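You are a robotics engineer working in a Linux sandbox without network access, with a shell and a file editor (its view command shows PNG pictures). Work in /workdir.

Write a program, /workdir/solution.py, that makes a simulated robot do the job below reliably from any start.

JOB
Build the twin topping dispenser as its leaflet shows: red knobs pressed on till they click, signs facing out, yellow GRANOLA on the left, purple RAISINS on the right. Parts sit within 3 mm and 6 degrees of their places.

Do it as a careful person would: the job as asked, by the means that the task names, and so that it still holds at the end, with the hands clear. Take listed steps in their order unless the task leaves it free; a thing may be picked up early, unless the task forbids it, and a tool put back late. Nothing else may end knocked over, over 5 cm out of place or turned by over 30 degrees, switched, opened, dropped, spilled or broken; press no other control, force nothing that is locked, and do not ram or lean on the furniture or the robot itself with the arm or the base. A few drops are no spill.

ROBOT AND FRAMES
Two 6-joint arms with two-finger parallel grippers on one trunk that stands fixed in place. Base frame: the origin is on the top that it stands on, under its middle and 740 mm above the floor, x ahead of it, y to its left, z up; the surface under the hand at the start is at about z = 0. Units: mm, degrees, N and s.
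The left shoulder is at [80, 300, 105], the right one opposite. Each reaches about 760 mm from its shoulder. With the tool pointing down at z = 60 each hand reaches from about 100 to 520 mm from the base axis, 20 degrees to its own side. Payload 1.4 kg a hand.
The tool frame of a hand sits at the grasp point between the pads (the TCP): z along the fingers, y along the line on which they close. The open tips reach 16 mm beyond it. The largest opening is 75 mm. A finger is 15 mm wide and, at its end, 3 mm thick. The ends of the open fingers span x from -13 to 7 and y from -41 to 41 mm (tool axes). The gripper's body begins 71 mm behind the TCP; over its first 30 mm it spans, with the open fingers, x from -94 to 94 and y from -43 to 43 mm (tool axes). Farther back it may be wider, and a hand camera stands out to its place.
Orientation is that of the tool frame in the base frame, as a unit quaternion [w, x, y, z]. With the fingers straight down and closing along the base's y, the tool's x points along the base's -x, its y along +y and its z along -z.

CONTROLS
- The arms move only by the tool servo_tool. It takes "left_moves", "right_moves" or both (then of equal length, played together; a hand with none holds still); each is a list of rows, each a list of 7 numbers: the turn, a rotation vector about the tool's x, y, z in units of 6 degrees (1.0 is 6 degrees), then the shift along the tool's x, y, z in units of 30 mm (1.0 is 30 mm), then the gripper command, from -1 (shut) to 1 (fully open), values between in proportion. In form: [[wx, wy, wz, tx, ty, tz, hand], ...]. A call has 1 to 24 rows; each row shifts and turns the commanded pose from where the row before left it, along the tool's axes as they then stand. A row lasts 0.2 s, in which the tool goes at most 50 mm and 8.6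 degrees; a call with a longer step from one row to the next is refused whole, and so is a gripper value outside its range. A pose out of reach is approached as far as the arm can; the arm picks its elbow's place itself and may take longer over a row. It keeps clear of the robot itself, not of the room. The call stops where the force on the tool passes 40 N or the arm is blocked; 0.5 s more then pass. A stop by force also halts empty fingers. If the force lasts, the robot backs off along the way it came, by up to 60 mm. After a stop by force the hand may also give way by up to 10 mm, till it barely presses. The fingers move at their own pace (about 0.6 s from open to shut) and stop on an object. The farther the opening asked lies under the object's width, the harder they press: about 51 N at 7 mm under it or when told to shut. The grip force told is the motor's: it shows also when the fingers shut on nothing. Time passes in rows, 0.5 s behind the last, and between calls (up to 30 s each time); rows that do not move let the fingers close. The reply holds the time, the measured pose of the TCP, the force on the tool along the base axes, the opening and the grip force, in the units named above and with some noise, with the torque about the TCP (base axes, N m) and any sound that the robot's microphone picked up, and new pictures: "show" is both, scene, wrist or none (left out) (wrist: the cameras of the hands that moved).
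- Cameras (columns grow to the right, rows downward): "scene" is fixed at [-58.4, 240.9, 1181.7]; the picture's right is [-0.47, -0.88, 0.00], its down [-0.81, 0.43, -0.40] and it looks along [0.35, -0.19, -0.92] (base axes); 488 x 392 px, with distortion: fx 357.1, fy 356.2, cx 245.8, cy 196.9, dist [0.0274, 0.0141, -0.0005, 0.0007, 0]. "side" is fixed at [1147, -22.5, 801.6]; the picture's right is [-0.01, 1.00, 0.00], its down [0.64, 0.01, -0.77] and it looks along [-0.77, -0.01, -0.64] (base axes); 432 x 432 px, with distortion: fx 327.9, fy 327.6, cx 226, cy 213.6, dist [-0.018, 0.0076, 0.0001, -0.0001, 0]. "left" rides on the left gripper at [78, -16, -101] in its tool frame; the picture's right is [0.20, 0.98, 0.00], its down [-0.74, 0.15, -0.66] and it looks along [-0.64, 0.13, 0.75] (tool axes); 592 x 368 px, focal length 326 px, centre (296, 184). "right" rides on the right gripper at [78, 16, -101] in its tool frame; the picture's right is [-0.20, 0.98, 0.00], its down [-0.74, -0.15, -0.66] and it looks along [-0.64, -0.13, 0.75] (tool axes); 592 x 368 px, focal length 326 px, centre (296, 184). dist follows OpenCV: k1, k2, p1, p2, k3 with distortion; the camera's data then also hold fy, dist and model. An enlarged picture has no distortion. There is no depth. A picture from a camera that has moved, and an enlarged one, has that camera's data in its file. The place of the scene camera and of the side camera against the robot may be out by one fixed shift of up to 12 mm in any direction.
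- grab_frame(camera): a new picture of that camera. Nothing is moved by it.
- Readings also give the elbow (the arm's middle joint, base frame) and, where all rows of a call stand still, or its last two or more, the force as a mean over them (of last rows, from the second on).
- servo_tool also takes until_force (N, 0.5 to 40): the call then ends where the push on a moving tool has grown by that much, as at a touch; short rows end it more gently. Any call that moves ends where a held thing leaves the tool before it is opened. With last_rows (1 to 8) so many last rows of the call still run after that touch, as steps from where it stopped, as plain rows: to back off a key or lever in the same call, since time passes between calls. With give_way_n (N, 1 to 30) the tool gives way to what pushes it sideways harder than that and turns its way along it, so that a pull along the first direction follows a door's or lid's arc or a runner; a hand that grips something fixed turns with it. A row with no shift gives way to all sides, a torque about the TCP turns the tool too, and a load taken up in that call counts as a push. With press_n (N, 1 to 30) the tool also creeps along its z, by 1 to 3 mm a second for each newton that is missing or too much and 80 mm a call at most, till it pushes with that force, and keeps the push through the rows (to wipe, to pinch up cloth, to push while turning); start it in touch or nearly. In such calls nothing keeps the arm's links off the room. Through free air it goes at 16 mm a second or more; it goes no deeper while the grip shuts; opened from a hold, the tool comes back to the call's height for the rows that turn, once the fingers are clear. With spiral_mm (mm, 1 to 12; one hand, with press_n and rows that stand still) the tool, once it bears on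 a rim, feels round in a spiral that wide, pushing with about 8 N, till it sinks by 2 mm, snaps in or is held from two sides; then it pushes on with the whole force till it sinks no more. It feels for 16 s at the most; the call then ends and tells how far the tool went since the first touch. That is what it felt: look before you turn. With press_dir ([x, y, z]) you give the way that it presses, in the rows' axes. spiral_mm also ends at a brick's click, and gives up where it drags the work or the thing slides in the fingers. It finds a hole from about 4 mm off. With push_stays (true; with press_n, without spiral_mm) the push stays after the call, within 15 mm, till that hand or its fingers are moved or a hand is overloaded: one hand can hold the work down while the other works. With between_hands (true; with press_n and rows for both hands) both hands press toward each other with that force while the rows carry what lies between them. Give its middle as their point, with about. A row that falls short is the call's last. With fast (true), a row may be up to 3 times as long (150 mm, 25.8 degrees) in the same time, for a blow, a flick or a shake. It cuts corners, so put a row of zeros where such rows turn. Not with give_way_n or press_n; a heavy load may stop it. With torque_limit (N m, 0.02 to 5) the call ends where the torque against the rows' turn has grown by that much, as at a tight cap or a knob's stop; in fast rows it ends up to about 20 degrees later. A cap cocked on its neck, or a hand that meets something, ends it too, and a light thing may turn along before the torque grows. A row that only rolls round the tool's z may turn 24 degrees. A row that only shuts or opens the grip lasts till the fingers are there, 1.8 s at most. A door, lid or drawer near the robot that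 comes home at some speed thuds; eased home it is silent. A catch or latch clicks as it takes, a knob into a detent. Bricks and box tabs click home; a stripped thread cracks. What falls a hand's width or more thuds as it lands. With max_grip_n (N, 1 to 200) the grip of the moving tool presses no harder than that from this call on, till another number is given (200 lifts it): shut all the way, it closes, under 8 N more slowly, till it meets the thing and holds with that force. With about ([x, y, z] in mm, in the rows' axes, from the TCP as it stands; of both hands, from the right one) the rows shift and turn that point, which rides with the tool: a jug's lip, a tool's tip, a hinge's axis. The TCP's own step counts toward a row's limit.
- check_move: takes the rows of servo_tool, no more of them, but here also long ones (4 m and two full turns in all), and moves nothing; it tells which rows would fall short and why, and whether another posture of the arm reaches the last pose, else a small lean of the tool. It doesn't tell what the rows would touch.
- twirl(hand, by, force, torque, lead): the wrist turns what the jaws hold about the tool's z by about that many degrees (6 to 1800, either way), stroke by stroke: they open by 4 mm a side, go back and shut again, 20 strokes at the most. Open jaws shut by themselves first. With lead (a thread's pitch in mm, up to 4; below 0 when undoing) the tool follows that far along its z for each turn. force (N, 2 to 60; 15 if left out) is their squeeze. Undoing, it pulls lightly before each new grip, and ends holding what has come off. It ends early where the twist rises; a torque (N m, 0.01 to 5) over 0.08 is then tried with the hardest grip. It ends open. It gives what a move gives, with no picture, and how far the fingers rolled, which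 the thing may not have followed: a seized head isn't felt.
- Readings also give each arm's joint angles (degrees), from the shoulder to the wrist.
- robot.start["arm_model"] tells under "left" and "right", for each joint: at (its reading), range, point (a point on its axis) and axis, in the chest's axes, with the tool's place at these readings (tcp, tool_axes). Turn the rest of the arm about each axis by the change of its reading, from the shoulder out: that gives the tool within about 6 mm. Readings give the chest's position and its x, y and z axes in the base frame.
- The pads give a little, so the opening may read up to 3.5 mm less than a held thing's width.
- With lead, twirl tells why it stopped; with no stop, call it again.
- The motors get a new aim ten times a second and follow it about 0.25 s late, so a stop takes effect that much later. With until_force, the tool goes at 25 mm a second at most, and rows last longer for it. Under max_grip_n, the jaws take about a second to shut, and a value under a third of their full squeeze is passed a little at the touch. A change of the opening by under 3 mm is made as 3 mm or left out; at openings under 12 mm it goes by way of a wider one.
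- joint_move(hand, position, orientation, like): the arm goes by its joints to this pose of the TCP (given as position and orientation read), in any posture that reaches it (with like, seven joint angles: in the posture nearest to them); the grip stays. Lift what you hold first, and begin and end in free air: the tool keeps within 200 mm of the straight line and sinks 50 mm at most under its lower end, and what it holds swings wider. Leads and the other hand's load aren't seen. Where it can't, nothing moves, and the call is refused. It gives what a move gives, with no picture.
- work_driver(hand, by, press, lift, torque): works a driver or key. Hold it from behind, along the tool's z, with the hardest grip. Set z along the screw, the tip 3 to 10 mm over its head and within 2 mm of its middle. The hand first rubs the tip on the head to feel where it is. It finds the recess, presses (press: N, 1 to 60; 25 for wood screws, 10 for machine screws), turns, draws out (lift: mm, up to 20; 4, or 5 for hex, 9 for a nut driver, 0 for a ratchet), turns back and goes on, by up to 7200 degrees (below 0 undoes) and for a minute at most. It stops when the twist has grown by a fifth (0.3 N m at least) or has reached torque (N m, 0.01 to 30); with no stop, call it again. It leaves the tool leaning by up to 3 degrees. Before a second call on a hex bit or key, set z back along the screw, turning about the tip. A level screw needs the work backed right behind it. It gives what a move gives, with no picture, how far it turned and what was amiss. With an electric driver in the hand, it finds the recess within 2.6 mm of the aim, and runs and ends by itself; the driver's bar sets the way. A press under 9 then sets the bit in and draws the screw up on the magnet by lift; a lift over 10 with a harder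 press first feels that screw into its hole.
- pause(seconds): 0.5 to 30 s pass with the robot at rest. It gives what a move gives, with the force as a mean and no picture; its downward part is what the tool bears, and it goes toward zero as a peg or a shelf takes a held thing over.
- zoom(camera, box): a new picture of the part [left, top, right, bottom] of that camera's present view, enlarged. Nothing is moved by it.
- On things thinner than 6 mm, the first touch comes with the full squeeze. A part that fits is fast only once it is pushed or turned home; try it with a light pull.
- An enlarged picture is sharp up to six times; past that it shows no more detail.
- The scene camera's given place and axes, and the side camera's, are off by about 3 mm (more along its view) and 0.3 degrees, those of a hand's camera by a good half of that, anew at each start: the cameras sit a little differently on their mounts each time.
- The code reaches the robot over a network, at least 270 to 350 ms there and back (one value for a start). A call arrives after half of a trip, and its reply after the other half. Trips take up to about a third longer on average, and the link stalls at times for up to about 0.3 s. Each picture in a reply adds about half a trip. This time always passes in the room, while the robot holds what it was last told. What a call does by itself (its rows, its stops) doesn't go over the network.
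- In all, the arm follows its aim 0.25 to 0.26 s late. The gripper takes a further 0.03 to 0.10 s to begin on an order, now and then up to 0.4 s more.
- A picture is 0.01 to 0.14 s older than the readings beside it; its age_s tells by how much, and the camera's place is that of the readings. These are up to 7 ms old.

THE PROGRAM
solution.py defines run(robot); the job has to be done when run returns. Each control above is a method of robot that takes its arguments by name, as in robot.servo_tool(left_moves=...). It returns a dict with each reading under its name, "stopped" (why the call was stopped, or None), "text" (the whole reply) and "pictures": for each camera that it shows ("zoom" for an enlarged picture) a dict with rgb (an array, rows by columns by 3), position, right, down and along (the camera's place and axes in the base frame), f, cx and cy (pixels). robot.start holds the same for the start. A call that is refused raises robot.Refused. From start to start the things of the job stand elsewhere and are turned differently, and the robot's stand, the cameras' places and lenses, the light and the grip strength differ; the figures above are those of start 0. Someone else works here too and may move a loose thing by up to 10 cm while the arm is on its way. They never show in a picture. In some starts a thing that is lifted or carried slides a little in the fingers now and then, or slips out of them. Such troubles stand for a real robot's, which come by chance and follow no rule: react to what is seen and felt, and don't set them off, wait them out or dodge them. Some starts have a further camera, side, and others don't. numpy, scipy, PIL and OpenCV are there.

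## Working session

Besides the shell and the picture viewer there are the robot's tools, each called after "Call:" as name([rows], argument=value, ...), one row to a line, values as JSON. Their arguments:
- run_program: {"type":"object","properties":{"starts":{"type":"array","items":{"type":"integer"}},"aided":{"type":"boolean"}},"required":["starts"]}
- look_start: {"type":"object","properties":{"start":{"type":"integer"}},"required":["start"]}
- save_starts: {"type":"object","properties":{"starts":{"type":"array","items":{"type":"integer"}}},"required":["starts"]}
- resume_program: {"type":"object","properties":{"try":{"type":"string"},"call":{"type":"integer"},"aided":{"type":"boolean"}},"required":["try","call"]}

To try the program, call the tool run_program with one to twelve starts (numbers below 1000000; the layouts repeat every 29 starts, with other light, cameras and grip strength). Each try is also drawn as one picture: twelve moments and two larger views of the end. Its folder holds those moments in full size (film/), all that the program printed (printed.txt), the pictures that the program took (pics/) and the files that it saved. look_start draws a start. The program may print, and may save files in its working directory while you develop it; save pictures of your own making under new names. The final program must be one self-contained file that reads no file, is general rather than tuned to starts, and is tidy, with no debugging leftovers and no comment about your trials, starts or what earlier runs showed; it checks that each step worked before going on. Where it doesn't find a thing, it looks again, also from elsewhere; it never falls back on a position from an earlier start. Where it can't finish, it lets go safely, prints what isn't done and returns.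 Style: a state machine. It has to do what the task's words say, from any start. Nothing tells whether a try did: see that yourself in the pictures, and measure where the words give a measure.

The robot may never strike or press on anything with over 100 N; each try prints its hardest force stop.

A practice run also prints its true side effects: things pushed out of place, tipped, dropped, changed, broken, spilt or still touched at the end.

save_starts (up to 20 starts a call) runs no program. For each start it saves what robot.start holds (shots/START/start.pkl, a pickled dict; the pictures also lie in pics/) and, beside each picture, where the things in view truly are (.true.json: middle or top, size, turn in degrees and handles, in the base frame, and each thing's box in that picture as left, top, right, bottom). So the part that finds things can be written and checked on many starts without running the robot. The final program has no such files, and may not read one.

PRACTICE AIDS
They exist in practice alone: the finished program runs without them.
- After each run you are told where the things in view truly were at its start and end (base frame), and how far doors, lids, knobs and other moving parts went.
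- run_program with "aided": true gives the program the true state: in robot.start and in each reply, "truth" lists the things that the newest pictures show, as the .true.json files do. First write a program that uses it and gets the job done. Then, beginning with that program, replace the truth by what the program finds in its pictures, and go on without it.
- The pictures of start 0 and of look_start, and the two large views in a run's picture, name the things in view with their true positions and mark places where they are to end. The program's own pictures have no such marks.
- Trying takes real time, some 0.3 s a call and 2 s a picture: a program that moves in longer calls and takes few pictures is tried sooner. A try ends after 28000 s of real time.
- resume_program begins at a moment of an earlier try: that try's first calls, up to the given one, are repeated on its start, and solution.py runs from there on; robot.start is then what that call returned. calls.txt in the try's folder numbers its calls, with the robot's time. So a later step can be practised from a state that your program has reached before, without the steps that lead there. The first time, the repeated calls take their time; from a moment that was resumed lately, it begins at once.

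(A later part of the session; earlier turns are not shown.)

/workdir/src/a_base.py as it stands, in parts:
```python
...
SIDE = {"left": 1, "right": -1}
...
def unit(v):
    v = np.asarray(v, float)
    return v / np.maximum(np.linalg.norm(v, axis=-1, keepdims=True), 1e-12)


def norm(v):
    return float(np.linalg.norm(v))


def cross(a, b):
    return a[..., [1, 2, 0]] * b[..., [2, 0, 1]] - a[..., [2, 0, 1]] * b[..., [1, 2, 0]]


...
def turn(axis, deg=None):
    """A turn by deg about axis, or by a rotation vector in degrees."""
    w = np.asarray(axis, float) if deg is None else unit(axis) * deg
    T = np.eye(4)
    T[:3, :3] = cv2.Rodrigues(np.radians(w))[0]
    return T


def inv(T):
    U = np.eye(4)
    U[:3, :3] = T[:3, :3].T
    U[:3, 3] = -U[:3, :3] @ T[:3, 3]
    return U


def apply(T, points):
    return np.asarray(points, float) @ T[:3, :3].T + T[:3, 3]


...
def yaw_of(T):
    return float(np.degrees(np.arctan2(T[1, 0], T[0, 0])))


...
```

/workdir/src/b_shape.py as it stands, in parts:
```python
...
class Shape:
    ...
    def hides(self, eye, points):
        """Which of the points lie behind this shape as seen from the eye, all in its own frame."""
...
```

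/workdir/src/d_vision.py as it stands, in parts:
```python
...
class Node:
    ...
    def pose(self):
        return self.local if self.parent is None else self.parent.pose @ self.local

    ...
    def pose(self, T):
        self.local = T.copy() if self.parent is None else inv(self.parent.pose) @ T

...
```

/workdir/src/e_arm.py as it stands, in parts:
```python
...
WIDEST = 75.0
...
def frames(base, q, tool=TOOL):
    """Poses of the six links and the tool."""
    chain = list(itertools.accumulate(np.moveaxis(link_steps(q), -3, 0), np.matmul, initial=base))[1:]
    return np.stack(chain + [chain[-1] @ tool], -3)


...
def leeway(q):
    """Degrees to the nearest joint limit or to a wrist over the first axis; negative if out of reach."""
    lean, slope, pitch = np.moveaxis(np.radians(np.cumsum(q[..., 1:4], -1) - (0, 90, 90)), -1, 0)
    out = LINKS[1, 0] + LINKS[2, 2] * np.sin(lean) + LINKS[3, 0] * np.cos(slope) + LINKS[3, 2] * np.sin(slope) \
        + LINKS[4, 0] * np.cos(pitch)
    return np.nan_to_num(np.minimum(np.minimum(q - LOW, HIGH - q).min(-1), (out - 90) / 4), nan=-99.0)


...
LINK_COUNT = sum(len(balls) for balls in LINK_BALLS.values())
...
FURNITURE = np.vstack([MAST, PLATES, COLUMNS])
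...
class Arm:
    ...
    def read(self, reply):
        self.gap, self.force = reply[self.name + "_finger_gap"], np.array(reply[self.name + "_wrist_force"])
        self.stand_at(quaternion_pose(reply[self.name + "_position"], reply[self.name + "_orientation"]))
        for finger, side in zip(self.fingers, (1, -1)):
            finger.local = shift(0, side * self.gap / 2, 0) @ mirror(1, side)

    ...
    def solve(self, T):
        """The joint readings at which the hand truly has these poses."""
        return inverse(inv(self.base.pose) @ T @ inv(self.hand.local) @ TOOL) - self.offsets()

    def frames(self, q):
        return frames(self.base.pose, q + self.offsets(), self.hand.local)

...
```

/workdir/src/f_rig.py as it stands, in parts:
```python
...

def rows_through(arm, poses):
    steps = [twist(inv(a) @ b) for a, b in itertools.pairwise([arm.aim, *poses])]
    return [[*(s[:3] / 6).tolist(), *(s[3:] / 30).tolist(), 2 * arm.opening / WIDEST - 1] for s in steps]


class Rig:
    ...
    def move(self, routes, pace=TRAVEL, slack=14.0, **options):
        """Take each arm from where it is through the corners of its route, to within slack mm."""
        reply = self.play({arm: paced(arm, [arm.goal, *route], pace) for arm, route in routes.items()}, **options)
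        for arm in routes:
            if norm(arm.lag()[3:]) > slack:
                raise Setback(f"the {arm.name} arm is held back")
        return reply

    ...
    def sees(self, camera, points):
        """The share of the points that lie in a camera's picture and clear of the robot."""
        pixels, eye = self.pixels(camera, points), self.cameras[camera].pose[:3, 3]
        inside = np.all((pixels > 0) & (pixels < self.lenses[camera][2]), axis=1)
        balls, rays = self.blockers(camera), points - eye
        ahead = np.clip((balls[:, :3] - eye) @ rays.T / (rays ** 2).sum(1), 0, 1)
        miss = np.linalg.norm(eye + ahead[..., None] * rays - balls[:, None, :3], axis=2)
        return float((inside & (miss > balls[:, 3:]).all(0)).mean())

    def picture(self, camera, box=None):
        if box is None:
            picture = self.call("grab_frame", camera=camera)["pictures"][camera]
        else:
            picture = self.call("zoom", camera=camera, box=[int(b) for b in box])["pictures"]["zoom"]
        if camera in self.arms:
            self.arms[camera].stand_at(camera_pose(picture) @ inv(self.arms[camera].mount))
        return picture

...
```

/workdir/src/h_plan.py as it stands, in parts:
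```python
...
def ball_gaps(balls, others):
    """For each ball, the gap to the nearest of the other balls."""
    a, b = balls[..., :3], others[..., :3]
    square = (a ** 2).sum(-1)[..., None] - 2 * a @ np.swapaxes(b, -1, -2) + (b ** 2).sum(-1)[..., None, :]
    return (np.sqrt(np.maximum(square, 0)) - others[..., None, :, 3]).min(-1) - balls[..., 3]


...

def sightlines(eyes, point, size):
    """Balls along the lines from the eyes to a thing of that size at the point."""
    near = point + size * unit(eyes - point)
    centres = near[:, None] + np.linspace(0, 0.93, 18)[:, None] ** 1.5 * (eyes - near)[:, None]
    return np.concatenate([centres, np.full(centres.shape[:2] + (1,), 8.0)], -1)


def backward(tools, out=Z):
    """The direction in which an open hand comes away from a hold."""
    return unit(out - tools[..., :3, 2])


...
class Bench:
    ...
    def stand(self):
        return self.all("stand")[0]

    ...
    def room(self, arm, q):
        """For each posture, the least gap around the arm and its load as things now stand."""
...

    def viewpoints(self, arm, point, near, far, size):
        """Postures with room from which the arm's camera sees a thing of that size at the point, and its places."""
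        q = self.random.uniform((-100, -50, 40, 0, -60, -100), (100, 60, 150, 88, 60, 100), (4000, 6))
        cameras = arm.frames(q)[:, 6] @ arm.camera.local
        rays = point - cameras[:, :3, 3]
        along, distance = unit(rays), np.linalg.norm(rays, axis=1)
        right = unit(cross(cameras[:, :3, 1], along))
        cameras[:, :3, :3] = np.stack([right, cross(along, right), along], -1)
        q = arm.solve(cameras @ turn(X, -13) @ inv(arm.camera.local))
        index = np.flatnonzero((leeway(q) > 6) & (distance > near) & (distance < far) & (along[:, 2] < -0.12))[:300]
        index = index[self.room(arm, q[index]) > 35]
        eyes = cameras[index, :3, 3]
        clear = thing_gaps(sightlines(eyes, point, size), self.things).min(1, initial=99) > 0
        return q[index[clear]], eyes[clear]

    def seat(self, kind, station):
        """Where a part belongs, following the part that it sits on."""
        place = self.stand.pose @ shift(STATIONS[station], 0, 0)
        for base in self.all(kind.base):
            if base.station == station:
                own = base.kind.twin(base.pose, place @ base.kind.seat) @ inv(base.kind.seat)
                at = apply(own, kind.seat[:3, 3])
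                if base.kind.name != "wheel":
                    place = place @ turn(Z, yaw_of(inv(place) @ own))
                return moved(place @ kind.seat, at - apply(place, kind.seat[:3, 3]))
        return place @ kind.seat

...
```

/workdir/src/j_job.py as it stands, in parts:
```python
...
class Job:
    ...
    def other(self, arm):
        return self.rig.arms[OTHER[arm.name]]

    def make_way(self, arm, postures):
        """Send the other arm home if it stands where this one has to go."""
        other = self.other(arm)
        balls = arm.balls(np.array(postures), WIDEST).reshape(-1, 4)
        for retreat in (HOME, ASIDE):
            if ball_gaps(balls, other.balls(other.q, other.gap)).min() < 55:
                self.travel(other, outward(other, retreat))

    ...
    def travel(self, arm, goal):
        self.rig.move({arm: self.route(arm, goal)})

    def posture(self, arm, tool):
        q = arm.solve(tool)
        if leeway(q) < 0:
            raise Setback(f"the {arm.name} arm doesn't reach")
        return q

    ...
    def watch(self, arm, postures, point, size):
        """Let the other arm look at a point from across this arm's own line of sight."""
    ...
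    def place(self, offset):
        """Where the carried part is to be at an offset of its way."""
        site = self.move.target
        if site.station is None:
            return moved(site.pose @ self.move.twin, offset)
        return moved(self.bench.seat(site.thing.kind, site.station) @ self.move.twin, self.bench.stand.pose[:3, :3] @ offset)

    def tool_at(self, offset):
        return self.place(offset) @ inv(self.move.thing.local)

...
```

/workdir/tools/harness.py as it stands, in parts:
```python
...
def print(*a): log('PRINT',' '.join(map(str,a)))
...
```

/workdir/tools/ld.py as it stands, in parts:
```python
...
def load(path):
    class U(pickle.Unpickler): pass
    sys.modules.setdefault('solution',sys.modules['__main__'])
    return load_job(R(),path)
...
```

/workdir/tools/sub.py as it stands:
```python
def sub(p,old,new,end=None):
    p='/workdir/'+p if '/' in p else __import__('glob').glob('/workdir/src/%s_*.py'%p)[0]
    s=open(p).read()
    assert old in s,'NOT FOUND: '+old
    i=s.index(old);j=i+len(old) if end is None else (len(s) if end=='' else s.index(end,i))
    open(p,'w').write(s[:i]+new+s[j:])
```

```bash
cd /workdir; cat src/j_job.py; cat tools/mk.sh; cat tools/dev.py; ls tools
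```

```text
# ---------------------------------------------------------------- the job

ASIDE = np.array([135.0, 12, 35, 10, 0, 0])
HOME = np.array([60.0, -15, 68, 55, 0, 0])
PROBES = ((0, 0), (0, 0), (1.1, 0.6), (-1.1, -0.6), (-1.1, 1.1), (1.1, -1.1), (2, 0), (-2, 0), (0, 2), (0, -2))


def outward(arm, q):
    return q * (SIDE[arm.name], 1, 1, 1, 1, 1)


class Job:
    """The state machine: each state does one step, checks it and gives the state that comes next."""

    def __init__(self, robot):
        self.rig = Rig(robot)
        self.bench = Bench(self.rig)
        self.sight = Sight(self.bench)
        self.arms = list(self.rig.arms.values())
        self.state, self.move, self.station = self.wake, None, None
        self.calibrated, self.stage, self.probes = False, 0, 0

    def step(self):
        try:
            self.state = self.state()
        except Setback as setback:
            print(f"{self.state.__name__}: {setback}")
            self.trouble, self.state = setback, self.recover

    # -------- ways of moving

    def other(self, arm):
        return self.rig.arms[OTHER[arm.name]]

    def make_way(self, arm, postures):
        """Send the other arm home if it stands where this one has to go."""
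        other = self.other(arm)
        balls = arm.balls(np.array(postures), WIDEST).reshape(-1, 4)
        for retreat in (HOME, ASIDE):
            if ball_gaps(balls, other.balls(other.q, other.gap)).min() < 55:
                self.travel(other, outward(other, retreat))

    def route(self, arm, goal):
        try:
            return self.bench.route(arm, goal)
        except Setback:
            other = self.other(arm)
            self.rig.move({other: self.bench.route(other, outward(other, HOME))})
            return self.bench.route(arm, goal)

    def travel(self, arm, goal):
        self.rig.move({arm: self.route(arm, goal)})

    def posture(self, arm, tool):
        q = arm.solve(tool)
        if leeway(q) < 0:
            raise Setback(f"the {arm.name} arm doesn't reach")
        return q

    def arrive(self, arm, tool, check):
        """Travel to a pose, stopping a hand's width short of it to check that nothing has moved."""
        path = np.vstack([arm.goal, paced(arm, [arm.goal, *self.route(arm, self.posture(arm, tool))], 10)])
        left = np.linalg.norm(arm.frames(path)[:, 6, :3, 3] - tool[:3, 3], axis=1)
        stop = max(np.flatnonzero(left > 70), default=0)
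        if stop:
            self.rig.move({arm: path[1:stop + 1]})
            self.rig.settle(arm, 3, 1)
        before = {t: t.pose for t in self.bench.things if t is not arm.load}
        check()
        if any(apart(pose, t.pose)[0] > 8 or apart(pose, t.pose)[1] > 10 for t, pose in before.items()):
            return False
        self.rig.move({arm: path[stop + 1:]}, 18)
        return True

    def watch(self, arm, postures, point, size):
        """Let the other arm look at a point from across this arm's own line of sight."""
        other = self.other(arm)
        busy = arm.balls(np.array(postures), arm.gap)
        own_eye = (arm.frames(postures[-1])[6] @ arm.camera.local)[:3, 3]
        q, eyes = self.bench.viewpoints(other, point, 260, 720, size)
        if self.rig.sees(other.name, point + 30 * np.vstack([np.eye(3), -np.eye(3)])) > 0.9 \
                and thing_gaps(sightlines(other.camera.pose[None, :3, 3], point, size), self.bench.things).min() > 0:
            q, eyes = np.vstack([q, other.goal]), np.vstack([eyes, other.camera.pose[:3, 3]])
        if len(q):
            balls = other.balls(q, other.gap)
            apart_by = ball_gaps(balls[:, ::3], busy.reshape(-1, 4)[::3]).min(1)
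            hidden = ball_gaps(sightlines(eyes, point, 10), busy[-1]).min(1) < 0
            lines = unit(eyes - point)
            cost = 2.5 * (lines @ unit(own_eye - point)) ** 2 + 1.5 * np.abs(lines[:, 2] - 0.35) + 3 * hidden \
                + np.linalg.norm(eyes - point, axis=1) / 700 + np.minimum(np.linalg.norm(q - other.goal, axis=1) / 40, 0.8) \
                + np.linalg.norm(q - other.goal, axis=1) / 300 + np.maximum(200 - SIDE[other.name] * balls[:, 0, 1], 0) / 200
            cost[apart_by < 90] = np.inf
            if np.isfinite(cost.min()) and norm(q[cost.argmin()] - other.goal) > 0.1:
                self.travel(other, q[cost.argmin()])
        self.make_way(arm, postures)

    # -------- finding the parts

    def wake(self):
        self.rig.move({arm: [lifted(arm.q, VIA_POSTURES[0], 1), outward(arm, HOME), outward(arm, ASIDE)] for arm in self.arms})
        return self.survey

    def survey(self):
        for arm in self.arms:
            if norm(arm.goal - outward(arm, ASIDE)) > 1:
                self.travel(arm, outward(arm, ASIDE))
        points = table_points(40)
        view = self.rig.panorama("scene", np.vstack([points, points[points[:, 0] > 500] + 260 * Z]), 0.8)
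        if self.bench.things:
            fit = self.sight.fit([view])
            fit.undo()
            self.bench.things = [t for t in self.bench.things if t.parent or fit.seen[t] < 12 or fit.support[t] > 0.3]
        self.sight.find(view)
        self.sight.fit([view]).accept()
        self.bench.map_clutter(view)
        if self.sight.missing():
            print("missing", self.sight.missing())
        return self.choose if self.calibrated else self.calibrate

    def calibrate(self):
        """Each arm learns where its hand truly is by looking at the things from postures that differ widely."""
        for arm in self.arms:
            near = sorted(self.bench.things, key=lambda t: norm(t.middle - arm.shoulder[:3, 3] - 250 * X))[:8]
            point, done = np.mean([t.middle for t in near], axis=0), []
            postures, eyes = self.bench.viewpoints(arm, point, 300, 600, 200)
            postures = postures[arm.balls(postures, WIDEST)[:, :-LINK_COUNT, 2].min(1) > 150]
            for _ in range(8):
                spread = [np.linalg.norm(postures - q, axis=1) for q in done] or [-np.linalg.norm(postures - lifted(postures, VIA_POSTURES[0], 1) * (1, 1, 1, 1, 0, 0), axis=1)]
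                best = np.argmax(np.min(spread, axis=0))
                self.travel(arm, postures[best])
                fit = self.sight.fit([self.rig.view(arm.name)])
                if sum(fit.support[t] * fit.seen[t] for t in fit.things) > 0.3 * sum(fit.seen.values()) + 20:
                    fit.accept()
                    done.append(postures[best])
                else:
                    fit.undo()
                postures = np.delete(postures, best, 0)
                if len(done) == 4:
                    break
            self.travel(arm, outward(arm, HOME))
        self.calibrated = True
        return self.choose

    # -------- bringing a part

    def open_seats(self):
        """The kinds and stations of the first step that isn't done."""
        for step in STEPS:
            seats = [(name, k) for k, name in enumerate(step) if not any(t.station == k for t in self.bench.all(name))]
            if seats:
                return seats
        return []

    def choose(self):
        seats = self.open_seats()
        if not seats:
            return self.finish
        moves = {(thing, station): plan_move(self.bench, thing, station)
                 for name, station in seats for thing in self.bench.all(name) if thing.station is None}
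        if not moves:
            raise Setback(f"no {seats[0][0]} is to be seen")

        def total(pair):
            later = [m.cost for (t, s), m in moves.items() if t is not pair[0] and s != pair[1]]
            return min(moves[pair].cost, 999) + 0.99 * min(later + [99]) - 0.5 * pair[0].relays * (len(moves) > 1)

        thing, self.station = min(moves, key=total)
        self.move = moves[thing, self.station]
        if not np.isfinite(self.move.cost):
            raise Setback(f"no hand can bring the {thing.kind.name}")
        poses = [moved(thing.pose, offset) @ self.move.hold for offset in LIFT[0, [0, -1]]]
        return self.approach if self.allowed(poses) and self.allowed(self.way_tools(self.move.hold)) else self.choose

    def way_tools(self, hold):
        return [self.place(offset) @ hold for offset in self.move.way]

    def allowed(self, tools):
        """Ask the robot about poses of the hand; what it refuses is shunned from now on."""
        arm = self.move.arm
        postures = arm.solve(np.array(tools))
        if self.rig.allows(arm, postures):
            return True
        self.bench.taboo.append((arm, postures[-1]))
        if len(self.bench.taboo) > 60:
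            raise Setback("the robot's own body is in the way")
        return False

    def approach(self):
        arm, thing = self.move.arm, self.move.thing
        tool = thing.pose @ self.move.hold
        self.make_way(arm, [self.posture(arm, tool)])
        arm.opening = float(spare(self.move.width))
        if not self.arrive(arm, moved(tool, STAND_OFF * backward(tool)), lambda: self.sight.look(thing, arm)):
            return self.choose
        self.rig.settle(arm, 2, 1)
        self.sight.look(thing, arm)
        way, angle = apart(tool, thing.pose @ self.move.hold)
        return self.grasp if way < 10 and angle < 10 else self.choose

    def grasp(self):
        arm, thing, hold = self.move.arm, self.move.thing, self.move.hold
        tool = thing.pose @ hold
        self.rig.line(arm, moved(tool, 16 * backward(tool)))
        self.rig.line(arm, tool)
        if norm(arm.lag()[3:]) > 6:
            raise Setback("the fingers met something")
        self.rig.settle(arm, 1.0, 2)
        self.rig.grip(arm, 0, max_grip_n=thing.kind.grip)
        miss = twist(shift(-PAD) @ inv(arm.hand.pose) @ thing.pose @ hold @ shift(PAD)) * (0, 1, 0, 1, 0, 1)
        if abs(arm.gap + 1.5 - self.move.width) > 4:
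            raise Setback(f"the fingers shut to {arm.gap} mm")
        arm.load = thing
        thing.ride_on(arm.hand, arm.hand.pose @ shift(PAD) @ untwist(miss) @ shift(-PAD) @ inv(hold))
        self.sight.unsettle(thing)
        self.rig.line(arm, moved(tool, LIFT[0, 0]))
        self.sight.look(thing, arm)
        return self.carry

    def place(self, offset):
        """Where the carried part is to be at an offset of its way."""
        site = self.move.target
        if site.station is None:
            return moved(site.pose @ self.move.twin, offset)
        return moved(self.bench.seat(site.thing.kind, site.station) @ self.move.twin, self.bench.stand.pose[:3, :3] @ offset)

    def tool_at(self, offset):
        return self.place(offset) @ inv(self.move.thing.local)

    def carry(self):
        arm, thing = self.move.arm, self.move.thing
        self.move = plan_move(self.bench, thing, self.station, arm, self.move.width, self.move.cost + 3)
        if not np.isfinite(self.move.cost):
            raise Setback(f"the {thing.kind.name} can't be put down")
        if not self.allowed(self.way_tools(inv(thing.local))):
            return self.carry
        self.stage, self.probes = 0, 0
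        postures, seated = [self.posture(arm, self.tool_at(offset)) for offset in self.move.way[:-2]], self.move.target.station is not None
        if seated:
            self.watch(arm, postures, self.place(self.move.way[-3])[:3, 3], 0.8 * thing.shape.radius + 25)
        else:
            self.make_way(arm, postures)
        if not self.arrive(arm, self.tool_at(self.move.way[0]), lambda: self.sight.look(thing, arm)):
            return self.carry
        return self.line_up if seated else self.set_down

    def let_go(self, parent, pose):
        arm, thing, out = self.move.arm, self.move.thing, self.move.target.out
        self.rig.grip(arm, spare(self.move.width, True))
        arm.load, thing.station = None, self.move.target.station
        thing.ride_on(parent, pose)
        self.sight.unsettle(thing)
        tool = arm.frames(arm.goal)[6]
        self.rig.line(arm, moved(tool, STAND_OFF * backward(tool, out)))

    def set_down(self):
        arm, thing = self.move.arm, self.move.thing
        self.rig.settle(arm, 1.5, 2)
        self.sight.look(thing, arm)
        self.rig.line(arm, self.tool_at(np.zeros(3)))
        self.rig.settle(arm, 1.0, 1)
        pose = self.place(np.zeros(3))
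        thing.relays += 1
        self.let_go(None, moved(pose, (thing.pose - pose)[:3, 3] * (1, 1, 0)))
        self.sight.look(thing, arm)
        return self.choose

    # -------- putting it in

    def miss(self, offset):
        """How far the carried part is from its way, across it and along it, and how far it is turned."""
        thing, place, out = self.move.thing, self.place(offset), self.move.target.out
        error = thing.pose[:3, 3] - place[:3, 3]
        return norm(error - (error @ out) * out), error @ out, apart(thing.pose, place)[1]

    def line_up(self):
        """Go to the next point of the way and correct by sight, most closely at the last one before the seat."""
        arm, thing, way = self.move.arm, self.move.thing, self.move.way
        last, offset = self.stage == len(way) - 3, way[self.stage]
        if last:
            offset = offset + self.aside()
        for attempt in range(6):
            within = 0.6 + 0.12 * attempt if last else 3.0
            self.rig.line(arm, self.tool_at(offset))
            self.rig.settle(arm, within + 0.1, 2)
            self.sight.look(thing, arm, afar=True)
            across, along, angle = self.miss(offset)
            if across < within and abs(along) < 1.5 + within and angle < 0.3 + within:
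                self.stage += not last
                return self.insert if last else self.line_up
        raise Setback(f"the {thing.kind.name} doesn't come into line")

    def aside(self):
        """After a miss, the part is tried a little off the line that the pictures give."""
        u, v = PROBES[self.probes]
        return u * X + v * (Z if self.move.thing.kind.name == "knob" else Y)

    def insert(self):
        arm, way = self.move.arm, self.move.way
        for offset in (way[-2] + self.aside(), way[-1]):
            self.rig.line(arm, self.tool_at(offset), 6)
            if self.miss(offset)[1] > 2.8:
                self.rig.line(arm, self.tool_at(way[-3]))
                self.probes += 1
                if self.probes == len(PROBES):
                    raise Setback(f"the {self.move.thing.kind.name} doesn't go in")
                return self.line_up
        self.rig.settle(arm, 1.0, 1)
        return self.release

    def release(self):
        arm, thing = self.move.arm, self.move.thing
        self.let_go(self.bench.stand, self.place(np.zeros(3)))
        self.sight.look(thing, arm, afar=True)
        way, angle = apart(thing.pose, self.place(np.zeros(3)))
        print(f"{thing.kind.name} {self.station}: {way:.1f} mm, {angle:.1f} degrees")
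        return self.choose

    def recover(self):
        return None

    def finish(self):
        for arm in self.arms:
            self.travel(arm, outward(arm, HOME))
        return None


def run(robot):
    job = Job(robot)
    while job.state:
        job.step()
#!/bin/bash
# dev build: tools/mk.sh "conf dict" [experiment.py]
cd /workdir; echo "${1:-{\}}" > tools/conf.txt; cat src/[a-y]_*.py tools/dev.py tools/harness.py $2 > solution.py; python -m py_compile solution.py

# ---- development helpers (not in the final program)
import pickle,time
TRUE_KIND={'dispenser stand':'stand','catch pan':'pan','black chute':'chute','wheel housing':'housing','paddle wheel':'wheel','clear hopper':'hopper','granola sign':'granola','raisins sign':'raisins','hopper cover':'cover','red knob':'knob'}
TRUE_OFF={'pan':(0,8.5,0),'wheel':(0,10.5,20.6),'hopper':(0,4,0),'granola':(0,0,4),'raisins':(0,0,4)}
def truth_poses(truth):
    out=[]
    for t in truth:
        k=TRUE_KIND.get(t['name'])
        if k is None: continue
        T=flat(t['centre'][0],t['centre'][1],t['yaw']);out.append((k,T@shift(TRUE_OFF.get(k,(0,0,0)))))
        if k=='granola': out.append(('rack',T@shift(0,26,0)))
    return out
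def unpng(p): return dict(p,rgb=cv2.imdecode(p['rgb'],1)) if p['rgb'].ndim<3 else p
def png(p): return dict(p,rgb=cv2.imencode('.png',p['rgb'])[1])
def draw(view,things,hiders=None,scale=1,gain=1.,gap=5):
    im=(255*(view.rgb[...,::-1]/255.)**(1/gain)).astype(np.uint8)
    im=cv2.resize(im,None,fx=scale,fy=scale,interpolation=cv2.INTER_CUBIC if scale>=1 else cv2.INTER_AREA)
    for t in things:
        i=visible_edges(view,t,things if hiders is None else hiders,gap/scale)
        for u,v in (view.project(apply(t.pose,t.shape.points[i]))[0]+.5)*scale:
            if 0<=u<im.shape[1] and 0<=v<im.shape[0]: im[int(v),int(u)]=(0,255,255) if t.shape.tint else (255,0,255)
    return im
all29.sh
armdata.pkl
build.sh
c1.py
conf.txt
dev.py
dims.json
harness.py
ld.py
lib.py
lk.py
mk.sh
mont.py
sub.py
t1.py
t2.py
t3.py
t4.py
t5.py
t6.py
t7.py
tl.sh
truth.pkl
x1.py
```

```bash
cd /workdir; cat tools/harness.py tools/ld.py tools/lk.py tools/tl.sh tools/lib.py tools/sub.py; cat tools/t3.py; cat tools/all29.sh; ls runs/015_start6 | head -50
```

```text
# ---- development harness: logging, overlays, state pickles, resume
import io,os,sys,traceback
_LOG=open('log.txt','w',buffering=1);_T=[0.,0]
def log(*a): _LOG.write('%6.1f c%d '%tuple(_T)+' '.join(x if isinstance(x,str) else np.array2string(np.asarray(x,float),precision=1,suppress_small=True,floatmode='fixed') for x in a)+'\n')
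_print=print
def print(*a): log('PRINT',' '.join(map(str,a)))
_call=Rig.call
def _call2(s,control,**k):
    r=_call(s,control,**k);_T[0]=r.get('t',_T[0]);_T[1]+=1
    if r.get('stopped'): log('STOP',r['stopped'])
    for w in('thud','click','crack','slid','slip'):
        for l in r['text'].split('\n'):
            if w in l and not l.startswith('stopped'): log('HEARD',l[:200]);break
    if control=='servo_tool':
        for h,a in s.arms.items():
            if h+'_moves' in k: _last[h]=len(k[h+'_moves'])
    return r
_last={};Rig.call=_call2
_moves=[];_play=Rig.play
def _play2(s,paths,**k):
    q0={a:a.q for a in paths};r=_play(s,paths,**k)
    for a,p in paths.items(): _moves.append((a.name,len(p),q0[a],a.goal,a.q,inverse(inv(a.shoulder)@a.aim),a.heading,a.trim,a.lag(),a.stray(),a.load is not None,_job[0].state.__name__ if _job[0] else ''))
    for a,p in paths.items(): log('   mv',a.name[0],'n%d'%len(p),'lag',a.lag(),'F',a.force,'gap %.1f'%a.gap)
    return r
Rig.play=_play2
_study=Sight.study;_n=[0];_job=[None]
def _study2(s,views,suspect=None):
    _n[0]+=1;names={id(c):n for n,c in s.rig.cameras.items()}
    data=[(names[id(v.camera)],cv2.imencode('.jpg',v.rgb,[1,97,cv2.IMWRITE_JPEG_SAMPLING_FACTOR,cv2.IMWRITE_JPEG_SAMPLING_FACTOR_444])[1],v.f,v.centre+.5) for v in views]
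    _job[0].looked=(data,suspect);save_job(_job[0],'look%03d.pkl'%_n[0]);_job[0].looked=None
    t0=time.process_time();L=suspect.local if suspect else None
    fit,ch=_study(s,views,suspect)
    if ch is not None: log("  CHANGE",twist(ch))
    log('  look%d'%_n[0],'+'.join(names[id(v.camera)][:2] for v in views),'%.1fs'%(time.process_time()-t0),*(['d',twist(inv(L)@suspect.local),'*%d/%.2f'%(fit.seen[suspect],fit.support[suspect])] if suspect else []),' '.join('%s %d/%.2f'%(t.kind.name[:3],fit.seen[t],fit.support[t]) for t in fit.things if fit.seen[t]>25 and t is not suspect and (fit.support[t]<.36 or t.kind.name=='stand')))
    return fit,ch
Sight.study=_study2
_pan=Rig.panorama
def _pan2(s,*a):
    v=_pan(s,*a)
    if not os.path.exists('pano.pkl') and _T[1]<30: pickle.dump(dict(pic=png(dict(rgb=v.rgb,f=v.f,cx=v.centre[0]+.5,cy=v.centre[1]+.5)),start=dict(s.robot.start),q={h:a.q for h,a in s.arms.items()}),open('pano.pkl','wb'))
    return v
Rig.panorama=_pan2
_miss=Job.miss
def _miss2(s,o):
    m=_miss(s,o);log('  miss',o,m);return m
Job.miss=_miss2
def save_job(job,path):
    class P(pickle.Pickler):
        def persistent_id(s,o):
            if o is job.rig.robot: return 'robot'
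            if isinstance(o,Site): return 'N' if path.startswith('look') else None
            if isinstance(o,Kind): return 'K'+o.name
            if isinstance(o,Shape): return 'S'+next((n for n,k in job.bench.kinds.items() if k.shape is o),'')
            if isinstance(o,type) and o.__name__ in globals() and globals()[o.__name__] is o: return 'C'+o.__name__
            if o is job.bench.chart and o is not None:
                if _chart[0] is not o:
                    _chart[:]=o,os.path.abspath('chart%d.npz'%_T[1]);v=o[0].__self__;np.savez_compressed(_chart[1],d=o[2].astype(np.uint16),f=v.f,c=v.centre)
                return 'H'+_chart[1]
    old=job.state;job.state=old.__name__ if old else None;tr=job.__dict__.pop('trouble',None)
    with open(path,'wb') as f: P(f).dump(job.__dict__ and (job,_T[1]))
    job.state=old;job.trouble=tr
_chart=[None,None];_KF=[]
def load_job(robot,path):
    if not _KF: _KF.extend((make_kinds(),finger_shape()))
    K,F=_KF;ch=[]
    class U(pickle.Unpickler):
        def persistent_load(s,i):
            if i=='robot': return robot
            if i=='N': return None
            if i[0]=='H': ch.append(i[1:]);return None
            return K[i[1:]] if i[0]=='K' else globals()[i[1:]] if i[0]=='C' else K[i[1:]].shape if i[1:] else F
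    job,n=U(open(path,'rb')).load();job.state=getattr(job,job.state) if job.state else None;_T[1]=n
    if ch:
        z=np.load(ch[0]);v=View(dict(rgb=np.zeros((8,8,3),np.uint8),f=float(z['f']),cx=z['c'][0]+.5,cy=z['c'][1]+.5),job.rig.cameras['scene']);job.bench.chart=(v.project,v.f,z['d'].astype(np.float32));_chart[:]=job.bench.chart,ch[0]
    return job
def _reduce(self,protocol): return _new,(type(self),),self.__dict__
def _new(c): return c.__new__(c)
def report(job):
    b=job.bench
    if not b.all('stand'): return
    for t in b.things:
        if t.station is not None:
            N=b.stand.pose@shift(STATIONS[t.station],0,0)@t.kind.seat;P=t.kind.twin(t.pose,N)
            log('END',t.kind.name,str(t.station),(P[:3,3]-N[:3,3])@b.stand.pose[:3,:3],'%.1f'%apart(P,N)[1])
def run(robot):
    conf=eval(open('/workdir/tools/conf.txt').read())
    resume=conf.get('resume') if robot.start['t']>0 else None
    job=load_job(robot,resume) if resume else Job(robot)
    _job[0]=job
    try:
        if resume and 'experiment' in globals(): return experiment(job)
        while job.state:
            m=job.move;name=job.state.__name__
            log('==',name,*([m.thing.kind.name,m.arm.name,'st %s'%job.station,'relay' if m.target.station is None else '','cost %.1f w %.0f'%(m.cost,m.width),m.way[0],m.way[-1]] if m and name not in('choose','survey','finish') else []),'cpu %.0f'%time.process_time())
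            if name in('choose','line_up','carry','release','press','insert'): save_job(job,'job%d.pkl'%_T[1])
            if name=='choose' and job.open_seats() and job.open_seats()[0][0]==conf.get('stop'): break
            job.step()
    except Exception:
        log('CRASH',traceback.format_exc());_print(traceback.format_exc()[-600:])
    pickle.dump(_moves,open('moves.pkl','wb'));save_job(job,'job_end.pkl');report(job)
    _print('placed',sum(t.station is not None for t in job.bench.things),'cpu %.0f'%time.process_time(),'calls',_T[1])
# offline: exec it; load(path) gives a job from a pickle with current sources
exec(open('/workdir/tools/lib.py').read())
_src=open('/workdir/tools/harness.py').read()
exec(_src[_src.index('def save_job'):_src.index('def run(')].replace("_T[1]=n","pass"))
import io
class R:
    class Refused(Exception): pass
def load(path):
    class U(pickle.Unpickler): pass
    sys.modules.setdefault('solution',sys.modules['__main__'])
    return load_job(R(),path)
def log(*a): print(*a)
def load_look(run,n):
    job=load(f'/workdir/runs/{run}/look{int(n):03d}.pkl');data,suspect=job.looked
    views=[View(dict(rgb=cv2.imdecode(j,1),f=f,cx=c[0],cy=c[1]),job.rig.cameras[name],job.rig.blockers(name)) for name,j,f,c in data]
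    return job,views,suspect
# montage of looks (re-fitted with current sources): lk.py rundir cols scale n[:view[:x,y,w,h]] ...   (n with suffix b = before the fit, r = raw)
exec(open('/workdir/tools/ld.py').read())
d,cols,sc=sys.argv[1],int(sys.argv[2]),float(sys.argv[3]);ims=[]
for a in sys.argv[4:]:
    n,*rest=a.split(':');job,views,sus=load_look(d,n.rstrip('br'))
    if n[-1] not in 'br':
        L=sus.local if sus else None;fit,ch=job.sight.study(views,sus);print(end="" if ch is None else "CHANGE %s "%twist(ch))
        if sus: print(n,sus.kind.name,twist(inv(L)@sus.local),fit.seen[sus],round(fit.support[sus],2))
    for k,v in enumerate(views):
        if rest and str(k) not in rest[0]: continue
        im=draw(v,job.bench.things if n[-1]!='r' else [],job.sight.hiders(),scale=sc,gain=1.3,gap=6)
        if len(rest)>1: x,y,w,h=(int(float(t)*sc) for t in rest[1].split(','));im=im[y:y+h,x:x+w].copy()
        cv2.putText(im,n,(3,14),0,.5,(255,255,255),1);ims.append(im)
mont(ims,'/workdir/v/a.png',cols)
#!/bin/bash
# tl.sh run [lines] : tail of each log of a run number
for d in /workdir/runs/$1*; do echo "--- $(basename $d)"; grep -v " END " $d/log.txt | tail -${2:-8} | cut -c1-${3:-140} | sed 's/  */ /g'; done
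# offline lib: exec it.  Loads the src modules plus helpers.
import glob,pickle,time,json,sys,os
for _f in sorted(glob.glob('/workdir/src/[a-y]_*.py')): exec(compile(open(_f).read(),_f,'exec'))
exec(open('/workdir/tools/dev.py').read())
sys.path.insert(0,'/workdir/tools');from mont import mont
np.set_printoptions(precision=2,suppress=True,linewidth=170)
TR=pickle.load(open('/workdir/tools/truth.pkl','rb'))
def start_of(s): return pickle.load(open(f'/workdir/shots/{s}/start.pkl','rb'))
def sub(p,old,new,end=None):
    p='/workdir/'+p if '/' in p else __import__('glob').glob('/workdir/src/%s_*.py'%p)[0]
    s=open(p).read()
    assert old in s,'NOT FOUND: '+old
    i=s.index(old);j=i+len(old) if end is None else (len(s) if end=='' else s.index(end,i))
    open(p,'w').write(s[:i]+new+s[j:])
exec(open('/workdir/tools/lib.py').read())
class R:
    Refused=Exception
_K=make_kinds();make_kinds=lambda:_K
def bench_of(s):
    r=R();r.start=start_of(s);rig=Rig(r);b=Bench(rig)
    for k,T in truth_poses(TR[s]): b.things.append(Thing(b.kinds[k],T))
    y=(b.all('cover')[0].pose[1,3]+b.all('cover')[1].pose[1,3])/2
    b.things.append(Thing(b.kinds['leaflet'],flat(552,y,-90)));b.clutter_gaps=lambda balls:np.maximum(np.minimum(np.minimum(650-balls[...,0],balls[...,1]+760),max(t.middle[1] for t in b.things)+120-balls[...,1]),balls[...,2]-170)-balls[...,3];return b
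def tilt(T): return np.degrees(np.arccos(-T[2,2]))
def simulate(s,only=None):
    b=bench_of(s);line='%2d '%s;t0=time.time()
    for step in STEPS:
        for st,name in enumerate(step):
            loose=[t for t in b.all(name) if t.station is None]
            if not loose: loose=[t for t in b.all(name)];loose=[Thing(loose[0].kind,first[name])];b.things+=loose
            S=b.seat(loose[0].kind,st);th=min(loose,key=lambda t:(-1 if st==0 else 1)*np.dot(t.middle,b.stand.pose[:3,0]) *-1)
            if st==0: first={name:th.pose}
            txt=''
            for k in range(4):
                if only and name not in only: break
                m=plan_move(b,th,st)
                if not np.isfinite(m.cost): txt+='XXX';break
                txt+=m.arm.name[0]
                if m.target.station is not None: txt+='%.0f'%m.cost+('d%d'%m.way[-1,2] if m.way[-1,2] and name!='chute' else '');break
                th.pose=m.target.pose;th.relays+=1
            th.pose=S;th.station=st;line+=(name[:3]+':' if st==0 else '/')+txt if txt else ''
        line+=' '
    print(line,'%.0fs'%(time.time()-t0),flush=True)
if __name__=='__main__':
    print({k:len(v.holds) for k,v in _K.items()})
    for s in eval(sys.argv[1]): simulate(s,sys.argv[2:] or None)
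export OMP_NUM_THREADS=1 OPENBLAS_NUM_THREADS=1; t=$1; shift; (python $t 'range(0,29,2)' "$@" > /tmp/a.txt &  python $t 'range(1,29,2)' "$@" > /tmp/b.txt; wait); cat /tmp/a.txt /tmp/b.txt | grep -v "'stand'" | sort -n -s
calls.txt
chart34.npz
film
film.png
job101.pkl
job128.pkl
job131.pkl
job151.pkl
job153.pkl
job34.pkl
job39.pkl
job53.pkl
job66.pkl
job82.pkl
job88.pkl
job95.pkl
job_end.pkl
log.txt
look001.pkl
look002.pkl
look003.pkl
look004.pkl
look005.pkl
look006.pkl
look007.pkl
look008.pkl
look009.pkl
look010.pkl
look011.pkl
look012.pkl
look013.pkl
look014.pkl
look015.pkl
look016.pkl
look017.pkl
look018.pkl
look019.pkl
look020.pkl
look021.pkl
look022.pkl
look023.pkl
look024.pkl
look025.pkl
look026.pkl
look027.pkl
look028.pkl
look029.pkl
look030.pkl
look031.pkl
look032.pkl
```

View /workdir/start0/pics/000_side.png

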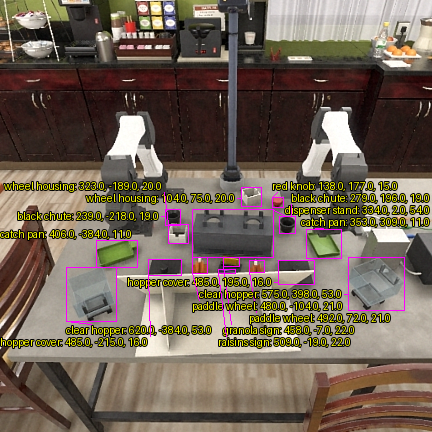

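```bash
cd /workdir; cat > tools/t8.py <<'E'
exec(open('/workdir/tools/ld.py').read())
job=load(sys.argv[1]);print(job.state.__name__, job.move.thing.kind.name, job.move.arm.name, job.move.way)
m=job.move;arm=m.arm;other=job.other(arm);self=job
postures=[job.posture(arm,job.tool_at(o)) for o in m.way[:-2]]
point=job.place(m.way[-3])[:3,3];size=.8*m.thing.shape.radius+25
print(point,size,job.bench.stand.pose[:3,3],yaw_of(job.bench.stand.pose),other.q)
busy = arm.balls(np.array(postures), arm.gap)
q, eyes = self.bench.viewpoints(other, point, 260, 720, size)
balls = other.balls(q, other.gap)
apart_by = ball_gaps(balls[:, ::3], busy.reshape(-1, 4)[::3]).min(1)
hidden = ball_gaps(sightlines(eyes, point, 10), busy[-1]).min(1) < 0
lines=unit(eyes-point)
for i in np.argsort(lines[:,2])[:25]: print(q[i].round(),eyes[i].round(),lines[i],round(apart_by[i]),hidden[i])
E
python tools/t8.py runs/015_start6/job88.pkl; grep -n "==" runs/015_start6/log.txt | head -40
```

```text
line_up pan left [[-120.  -20.   40.]
 [   0.   -7.   40.]
 [   0.   -7.   10.]
 [   0.   -7.    1.]
 [   0.    0.    0.]]
[ 290.5  -109.46   18.95] 84.89009002807944 [ 322.1  -170.82   -0.06] -79.76622718705536 [-59.13 -15.34  68.78  54.46  -0.91   0.19]
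[ -25.   -8.  131.   77.   50. -106.] [ 195. -405.   77.] [-0.3  -0.94  0.18] 67 False
[ -2. -21. 128.  66.  39. -66.] [ 190. -354.  137.] [-0.35 -0.84  0.41] 23 False
[ -4. -22. 120.  79.  35. -63.] [ 166. -365.  182.] [-0.38 -0.78  0.5 ] 13 False
[  5. -28. 123.  72.  27. -69.] [ 190. -362.  186.] [-0.31 -0.79  0.52] -10 False
[  3. -31. 123.  74.  26. -93.] [ 226. -381.  205.] [-0.19 -0.81  0.55] -15 False
[  9. -24. 119.  73.  27. -41.] [ 154. -325.  201.] [-0.43 -0.69  0.58] -19 False
[ 14. -23. 120.  70.  23. -56.] [ 195. -334.  195.] [-0.32 -0.75  0.58] -13 False
[  2. -25. 114.  81.  24. -88.] [ 223. -384.  225.] [-0.19 -0.78  0.59] -2 False
[ 11. -20. 114.  76.  22. -67.] [ 213. -350.  214.] [-0.24 -0.75  0.61] -4 False
[ 11. -29. 133.  55.  31.  19.] [ 114. -216.  196.] [-0.65 -0.39  0.65] -17 True
[ -3. -16. 124.  70.  43.   1.] [ 135. -257.  219.] [-0.53 -0.5   0.68] 8 True
[ 21. -27. 122.  67.  21.  17.] [ 103. -214.  230.] [-0.62 -0.35  0.7 ] -37 True
[ 11. -21. 125.  62.  31.  13.] [ 128. -223.  215.] [-0.58 -0.41  0.7 ] -21 True
[ 26. -19. 117.  66.  16.   4.] [ 131. -225.  218.] [-0.57 -0.41  0.71] -39 True
[-12. -22. 129.  74.  49.  12.] [ 120. -248.  243.] [-0.54 -0.44  0.71] 3 True
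[-14. -28. 143.  57.  54.  39.] [ 136. -223.  233.] [-0.54 -0.39  0.74] -18 True
[ -2.  -7. 116.  76.  42.   2.] [ 162. -255.  240.] [-0.44 -0.5   0.75] -6 True
[ 18. -18. 115.  70.  23.  20.] [ 130. -202.  247.] [-0.55 -0.31  0.78] -25 True
[-10. -35. 139.  62.  49.  56.] [ 143. -202.  268.] [-0.49 -0.3   0.82] -13 True
[-19. -30. 134.  74.  53.  52.] [ 158. -225.  298.] [-0.4  -0.35  0.85] 1 True
[-21. -24. 146.  56.  59.  86.] [ 235. -251.  267.] [-0.19 -0.49  0.85] 24 False
[-27. -29. 141.  70.  59.  83.] [ 224. -264.  296.] [-0.21 -0.48  0.85] 24 False
[ -4.  -5. 115.  76.  44.  33.] [ 201. -217.  281.] [-0.3  -0.36  0.88] -4 True
[ -3. -29. 127.  69.  42.  67.] [ 176. -183.  310.] [-0.36 -0.23  0.91] -13 True
[-16. -28. 127.  76.  50.  70.] [ 199. -220.  329.] [-0.27 -0.32  0.91] -3 True
1:   0.0 c0 == wake cpu 1
4:   9.6 c2 == survey cpu 1
6:   9.6 c11 == calibrate cpu 11
17:  98.6 c34 == choose cpu 13
18:  98.6 c36 == approach pan right st 0  cost 1.1 w 27 [  0.0 -92.0  40.0] [0.0 0.0 0.0] cpu 16
24: 105.9 c39 == choose cpu 16
25: 105.9 c41 == approach pan right st 0 relay cost 6.1 w 2 [ 0.0  0.0 20.0] [0.0 0.0 0.0] cpu 20
31: 117.6 c46 == grasp pan right st 0 relay cost 6.1 w 2 [ 0.0  0.0 20.0] [0.0 0.0 0.0] cpu 20
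39: 127.0 c53 == carry pan right st 0 relay cost 6.1 w 2 [ 0.0  0.0 20.0] [0.0 0.0 0.0] cpu 20
46: 140.7 c58 == set_down pan right st 0 relay cost 5.0 w 2 [ 0.0  0.0 20.0] [0.0 0.0 0.0] cpu 21
58: 149.6 c66 == choose cpu 22
59: 149.6 c68 == approach pan left st 0  cost 0.9 w 27 [-120.0  -20.0   40.0] [0.0 0.0 0.0] cpu 24
67: 171.4 c76 == grasp pan left st 0  cost 0.9 w 27 [-120.0  -20.0   40.0] [0.0 0.0 0.0] cpu 24
74: 180.3 c82 == carry pan left st 0  cost 0.9 w 27 [-120.0  -20.0   40.0] [0.0 0.0 0.0] cpu 24
79: 196.1 c88 == line_up pan left st 0  cost 0.9 w 27 [-120.0  -20.0   40.0] [0.0 0.0 0.0] cpu 25
87: 201.0 c95 == line_up pan left st 0  cost 0.9 w 27 [-120.0  -20.0   40.0] [0.0 0.0 0.0] cpu 25
94: 209.7 c101 == line_up pan left st 0  cost 0.9 w 27 [-120.0  -20.0   40.0] [0.0 0.0 0.0] cpu 25
122: 236.1 c128 == insert pan left st 0  cost 0.9 w 27 [-120.0  -20.0   40.0] [0.0 0.0 0.0] cpu 27
128: 242.1 c131 == line_up pan left st 0  cost 0.9 w 27 [-120.0  -20.0   40.0] [0.0 0.0 0.0] cpu 27
149: 258.6 c151 == insert pan left st 0  cost 0.9 w 27 [-120.0  -20.0   40.0] [0.0 0.0 0.0] cpu 28
153: 263.0 c153 == line_up pan left st 0  cost 0.9 w 27 [-120.0  -20.0   40.0] [0.0 0.0 0.0] cpu 28
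179: 283.2 c177 == recover pan left st 0  cost 0.9 w 27 [-120.0  -20.0   40.0] [0.0 0.0 0.0] cpu 29
```

```bash
cd /workdir; cat > /tmp/e.py <<'E'
exec(open('/workdir/tools/sub.py').read())
sub('h','    def viewpoints(','''    def viewpoints(self, arm, point, near, far):
        """Postures from which the arm's camera has the point in its picture beyond the fingers, and its places."""
        q = self.random.uniform((-120, -60, 30, -20, -75, -110), (120, 75, 160, 88, 75, 110), (12000, 6))
        cameras = arm.frames(q)[:, 6] @ arm.camera.local
        eyes = cameras[:, :3, 3].copy()
        along, distance = unit(point - eyes), np.linalg.norm(point - eyes, axis=1)
        right = unit(cross(cameras[:, :3, 1], along))
        cameras[:, :3, :3] = np.stack([right, cross(along, right), along], -1)
        aims = np.array([turn(X, -15) @ turn(Y, a) for a in (-22, -11, 0, 11, 22)])
        q = arm.solve(cameras @ aims[np.arange(len(q)) % len(aims)] @ inv(arm.camera.local))
        good = (leeway(q) > 6) & (distance > near) & (distance < far) & (along[:, 2] < -0.05) & (eyes[:, 2] > 70)
        return q[good], eyes[good]

    def exposure(self, eye, points, balls, but):
        """The share of the points that neither the things nor the balls hide from an eye."""
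        points = points[~shadowed(eye, points, balls)]
        count = len(points)
        for thing in self.things:
            if thing is not but and len(points) and shadowed(eye, points, np.r_[thing.middle, thing.shape.radius][None]).any():
                points = points[~thing.shape.hides(*(apply(inv(thing.pose), p) for p in (eye, points)))]
        return len(points)

''','    def seat(')
sub('h','''        """The share of the points that neither the things nor the balls hide from an eye."""
        points = points[~shadowed(eye, points, balls)]
        count = len(points)
''','''        """How many of the points neither the things nor the balls hide from an eye."""
        points = points[~shadowed(eye, points, balls)]
''')
sub('h','def sightlines(','','def backward(')
sub('f','def rows_through(','''def shadowed(eye, points, balls):
    """Which points have one of the balls between them and the eye."""
    rays = points - eye
    ahead = np.clip((balls[:, :3] - eye) @ rays.T / (rays ** 2).sum(1), 0, 1)
    return (np.linalg.norm(eye + ahead[..., None] * rays - balls[:, None, :3], axis=2) < balls[:, 3:]).any(0)


def rows_through(''')
sub('f','''        balls, rays = self.blockers(camera), points - eye''','''        return float((inside & ~shadowed(eye, points, self.blockers(camera))).mean())

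''','    def picture(')
sub('j','    def watch(','''    def watch(self, arm, postures, points):
        """Let the other arm look at the points from across this arm's own line of sight."""
        other, point = self.other(arm), points.mean(0)
        busy = arm.balls(np.array(postures), arm.gap)
        own_line = unit((arm.frames(postures[-1])[6] @ arm.camera.local)[:3, 3] - point)
        q, eyes = self.bench.viewpoints(other, point, 220, 720)
        if self.rig.sees(other.name, point + 40 * np.vstack([np.eye(3), -np.eye(3)])) > 0.9:
            q, eyes = np.vstack([q, other.goal]), np.vstack([eyes, other.camera.pose[:3, 3]])
        lines, way = unit(eyes - point), np.linalg.norm(q - other.goal, axis=1)
        cost = 2 * (lines @ own_line) ** 2 + 1.5 * np.abs(lines[:, 2] - 0.35) + np.linalg.norm(eyes - point, axis=1) / 700 \\
            + np.minimum(way / 40, 0.6) + way / 400 + np.maximum(150 - SIDE[other.name] * eyes[:, 1], 0) / 200
        index = np.argsort(cost)[:500]
        index = index[ball_gaps(other.balls(q[index], other.gap)[:, ::3], busy.reshape(-1, 4)[::3]).min(1, initial=999) > 75][:200]
        index = index[self.bench.room(other, q[index]) > 30][:40]
        blockers = np.vstack([busy[-1], FURNITURE])
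        cost = [cost[k] - 4 * self.bench.exposure(eyes[k], points, blockers, arm.load) / len(points) for k in index]
        if cost and way[index[np.argmin(cost)]] > 0.1:
            self.travel(other, q[index[np.argmin(cost)]])
        self.make_way(arm, postures)

''','    # -------- finding the parts')
sub('j','''            postures, eyes = self.bench.viewpoints(arm, point, 300, 600, 200)
            postures = postures[arm.balls(postures, WIDEST)[:, :-LINK_COUNT, 2].min(1) > 150]
''','''            postures, eyes = self.bench.viewpoints(arm, point, 300, 600)
            postures = postures[(eyes[:, 2] > 230) & (np.abs(postures[:, 0]) < 100)][:400]
            postures = postures[(self.bench.room(arm, postures) > 35) & (arm.balls(postures, WIDEST)[:, :-LINK_COUNT, 2].min(1) > 150)]
''')
sub('j','self.watch(arm, postures, self.place(self.move.way[-3])[:3, 3], 0.8 * thing.shape.radius + 25)','self.watch(arm, postures, apply(self.place(self.move.way[-3]), thing.shape.skin))')
E
python /tmp/e.py; cat > tools/t8.py <<'E'
exec(open('/workdir/tools/ld.py').read())
for p in sys.argv[1:]:
    job=load(p);m=job.move;arm=m.arm;other=job.other(arm)
    postures=[job.posture(arm,job.tool_at(o)) for o in m.way[:-2]]
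    pts=apply(job.place(m.way[-3]),m.thing.shape.skin)
    def tr(a,q):
        eye=(a.frames(q)[6]@a.camera.local)[:3,3];print(p,a.name,q.round(),eye.round(),unit(eye-pts.mean(0)),job.bench.exposure(eye,pts,arm.balls(postures[-1],arm.gap),arm.load),len(pts))
    job.travel=tr;t0=time.time();job.watch(arm,postures,pts);print('%.2fs'%(time.time()-t0))
E
python tools/t8.py runs/015_start6/job88.pkl $(for d in runs/015_start{0,7}; do for c in $(grep "== line_up" $d/log.txt | head -1| awk '{print $2}' | tr -d c); do echo $d/job$c.pkl; done; done)
```

```text
runs/015_start6/job88.pkl right [-34.  -4. 122.  83.  46. -99.] [ 180. -440.  107.] [-0.3  -0.93  0.23] 60 67
0.05s
0.09s
0.04s
```

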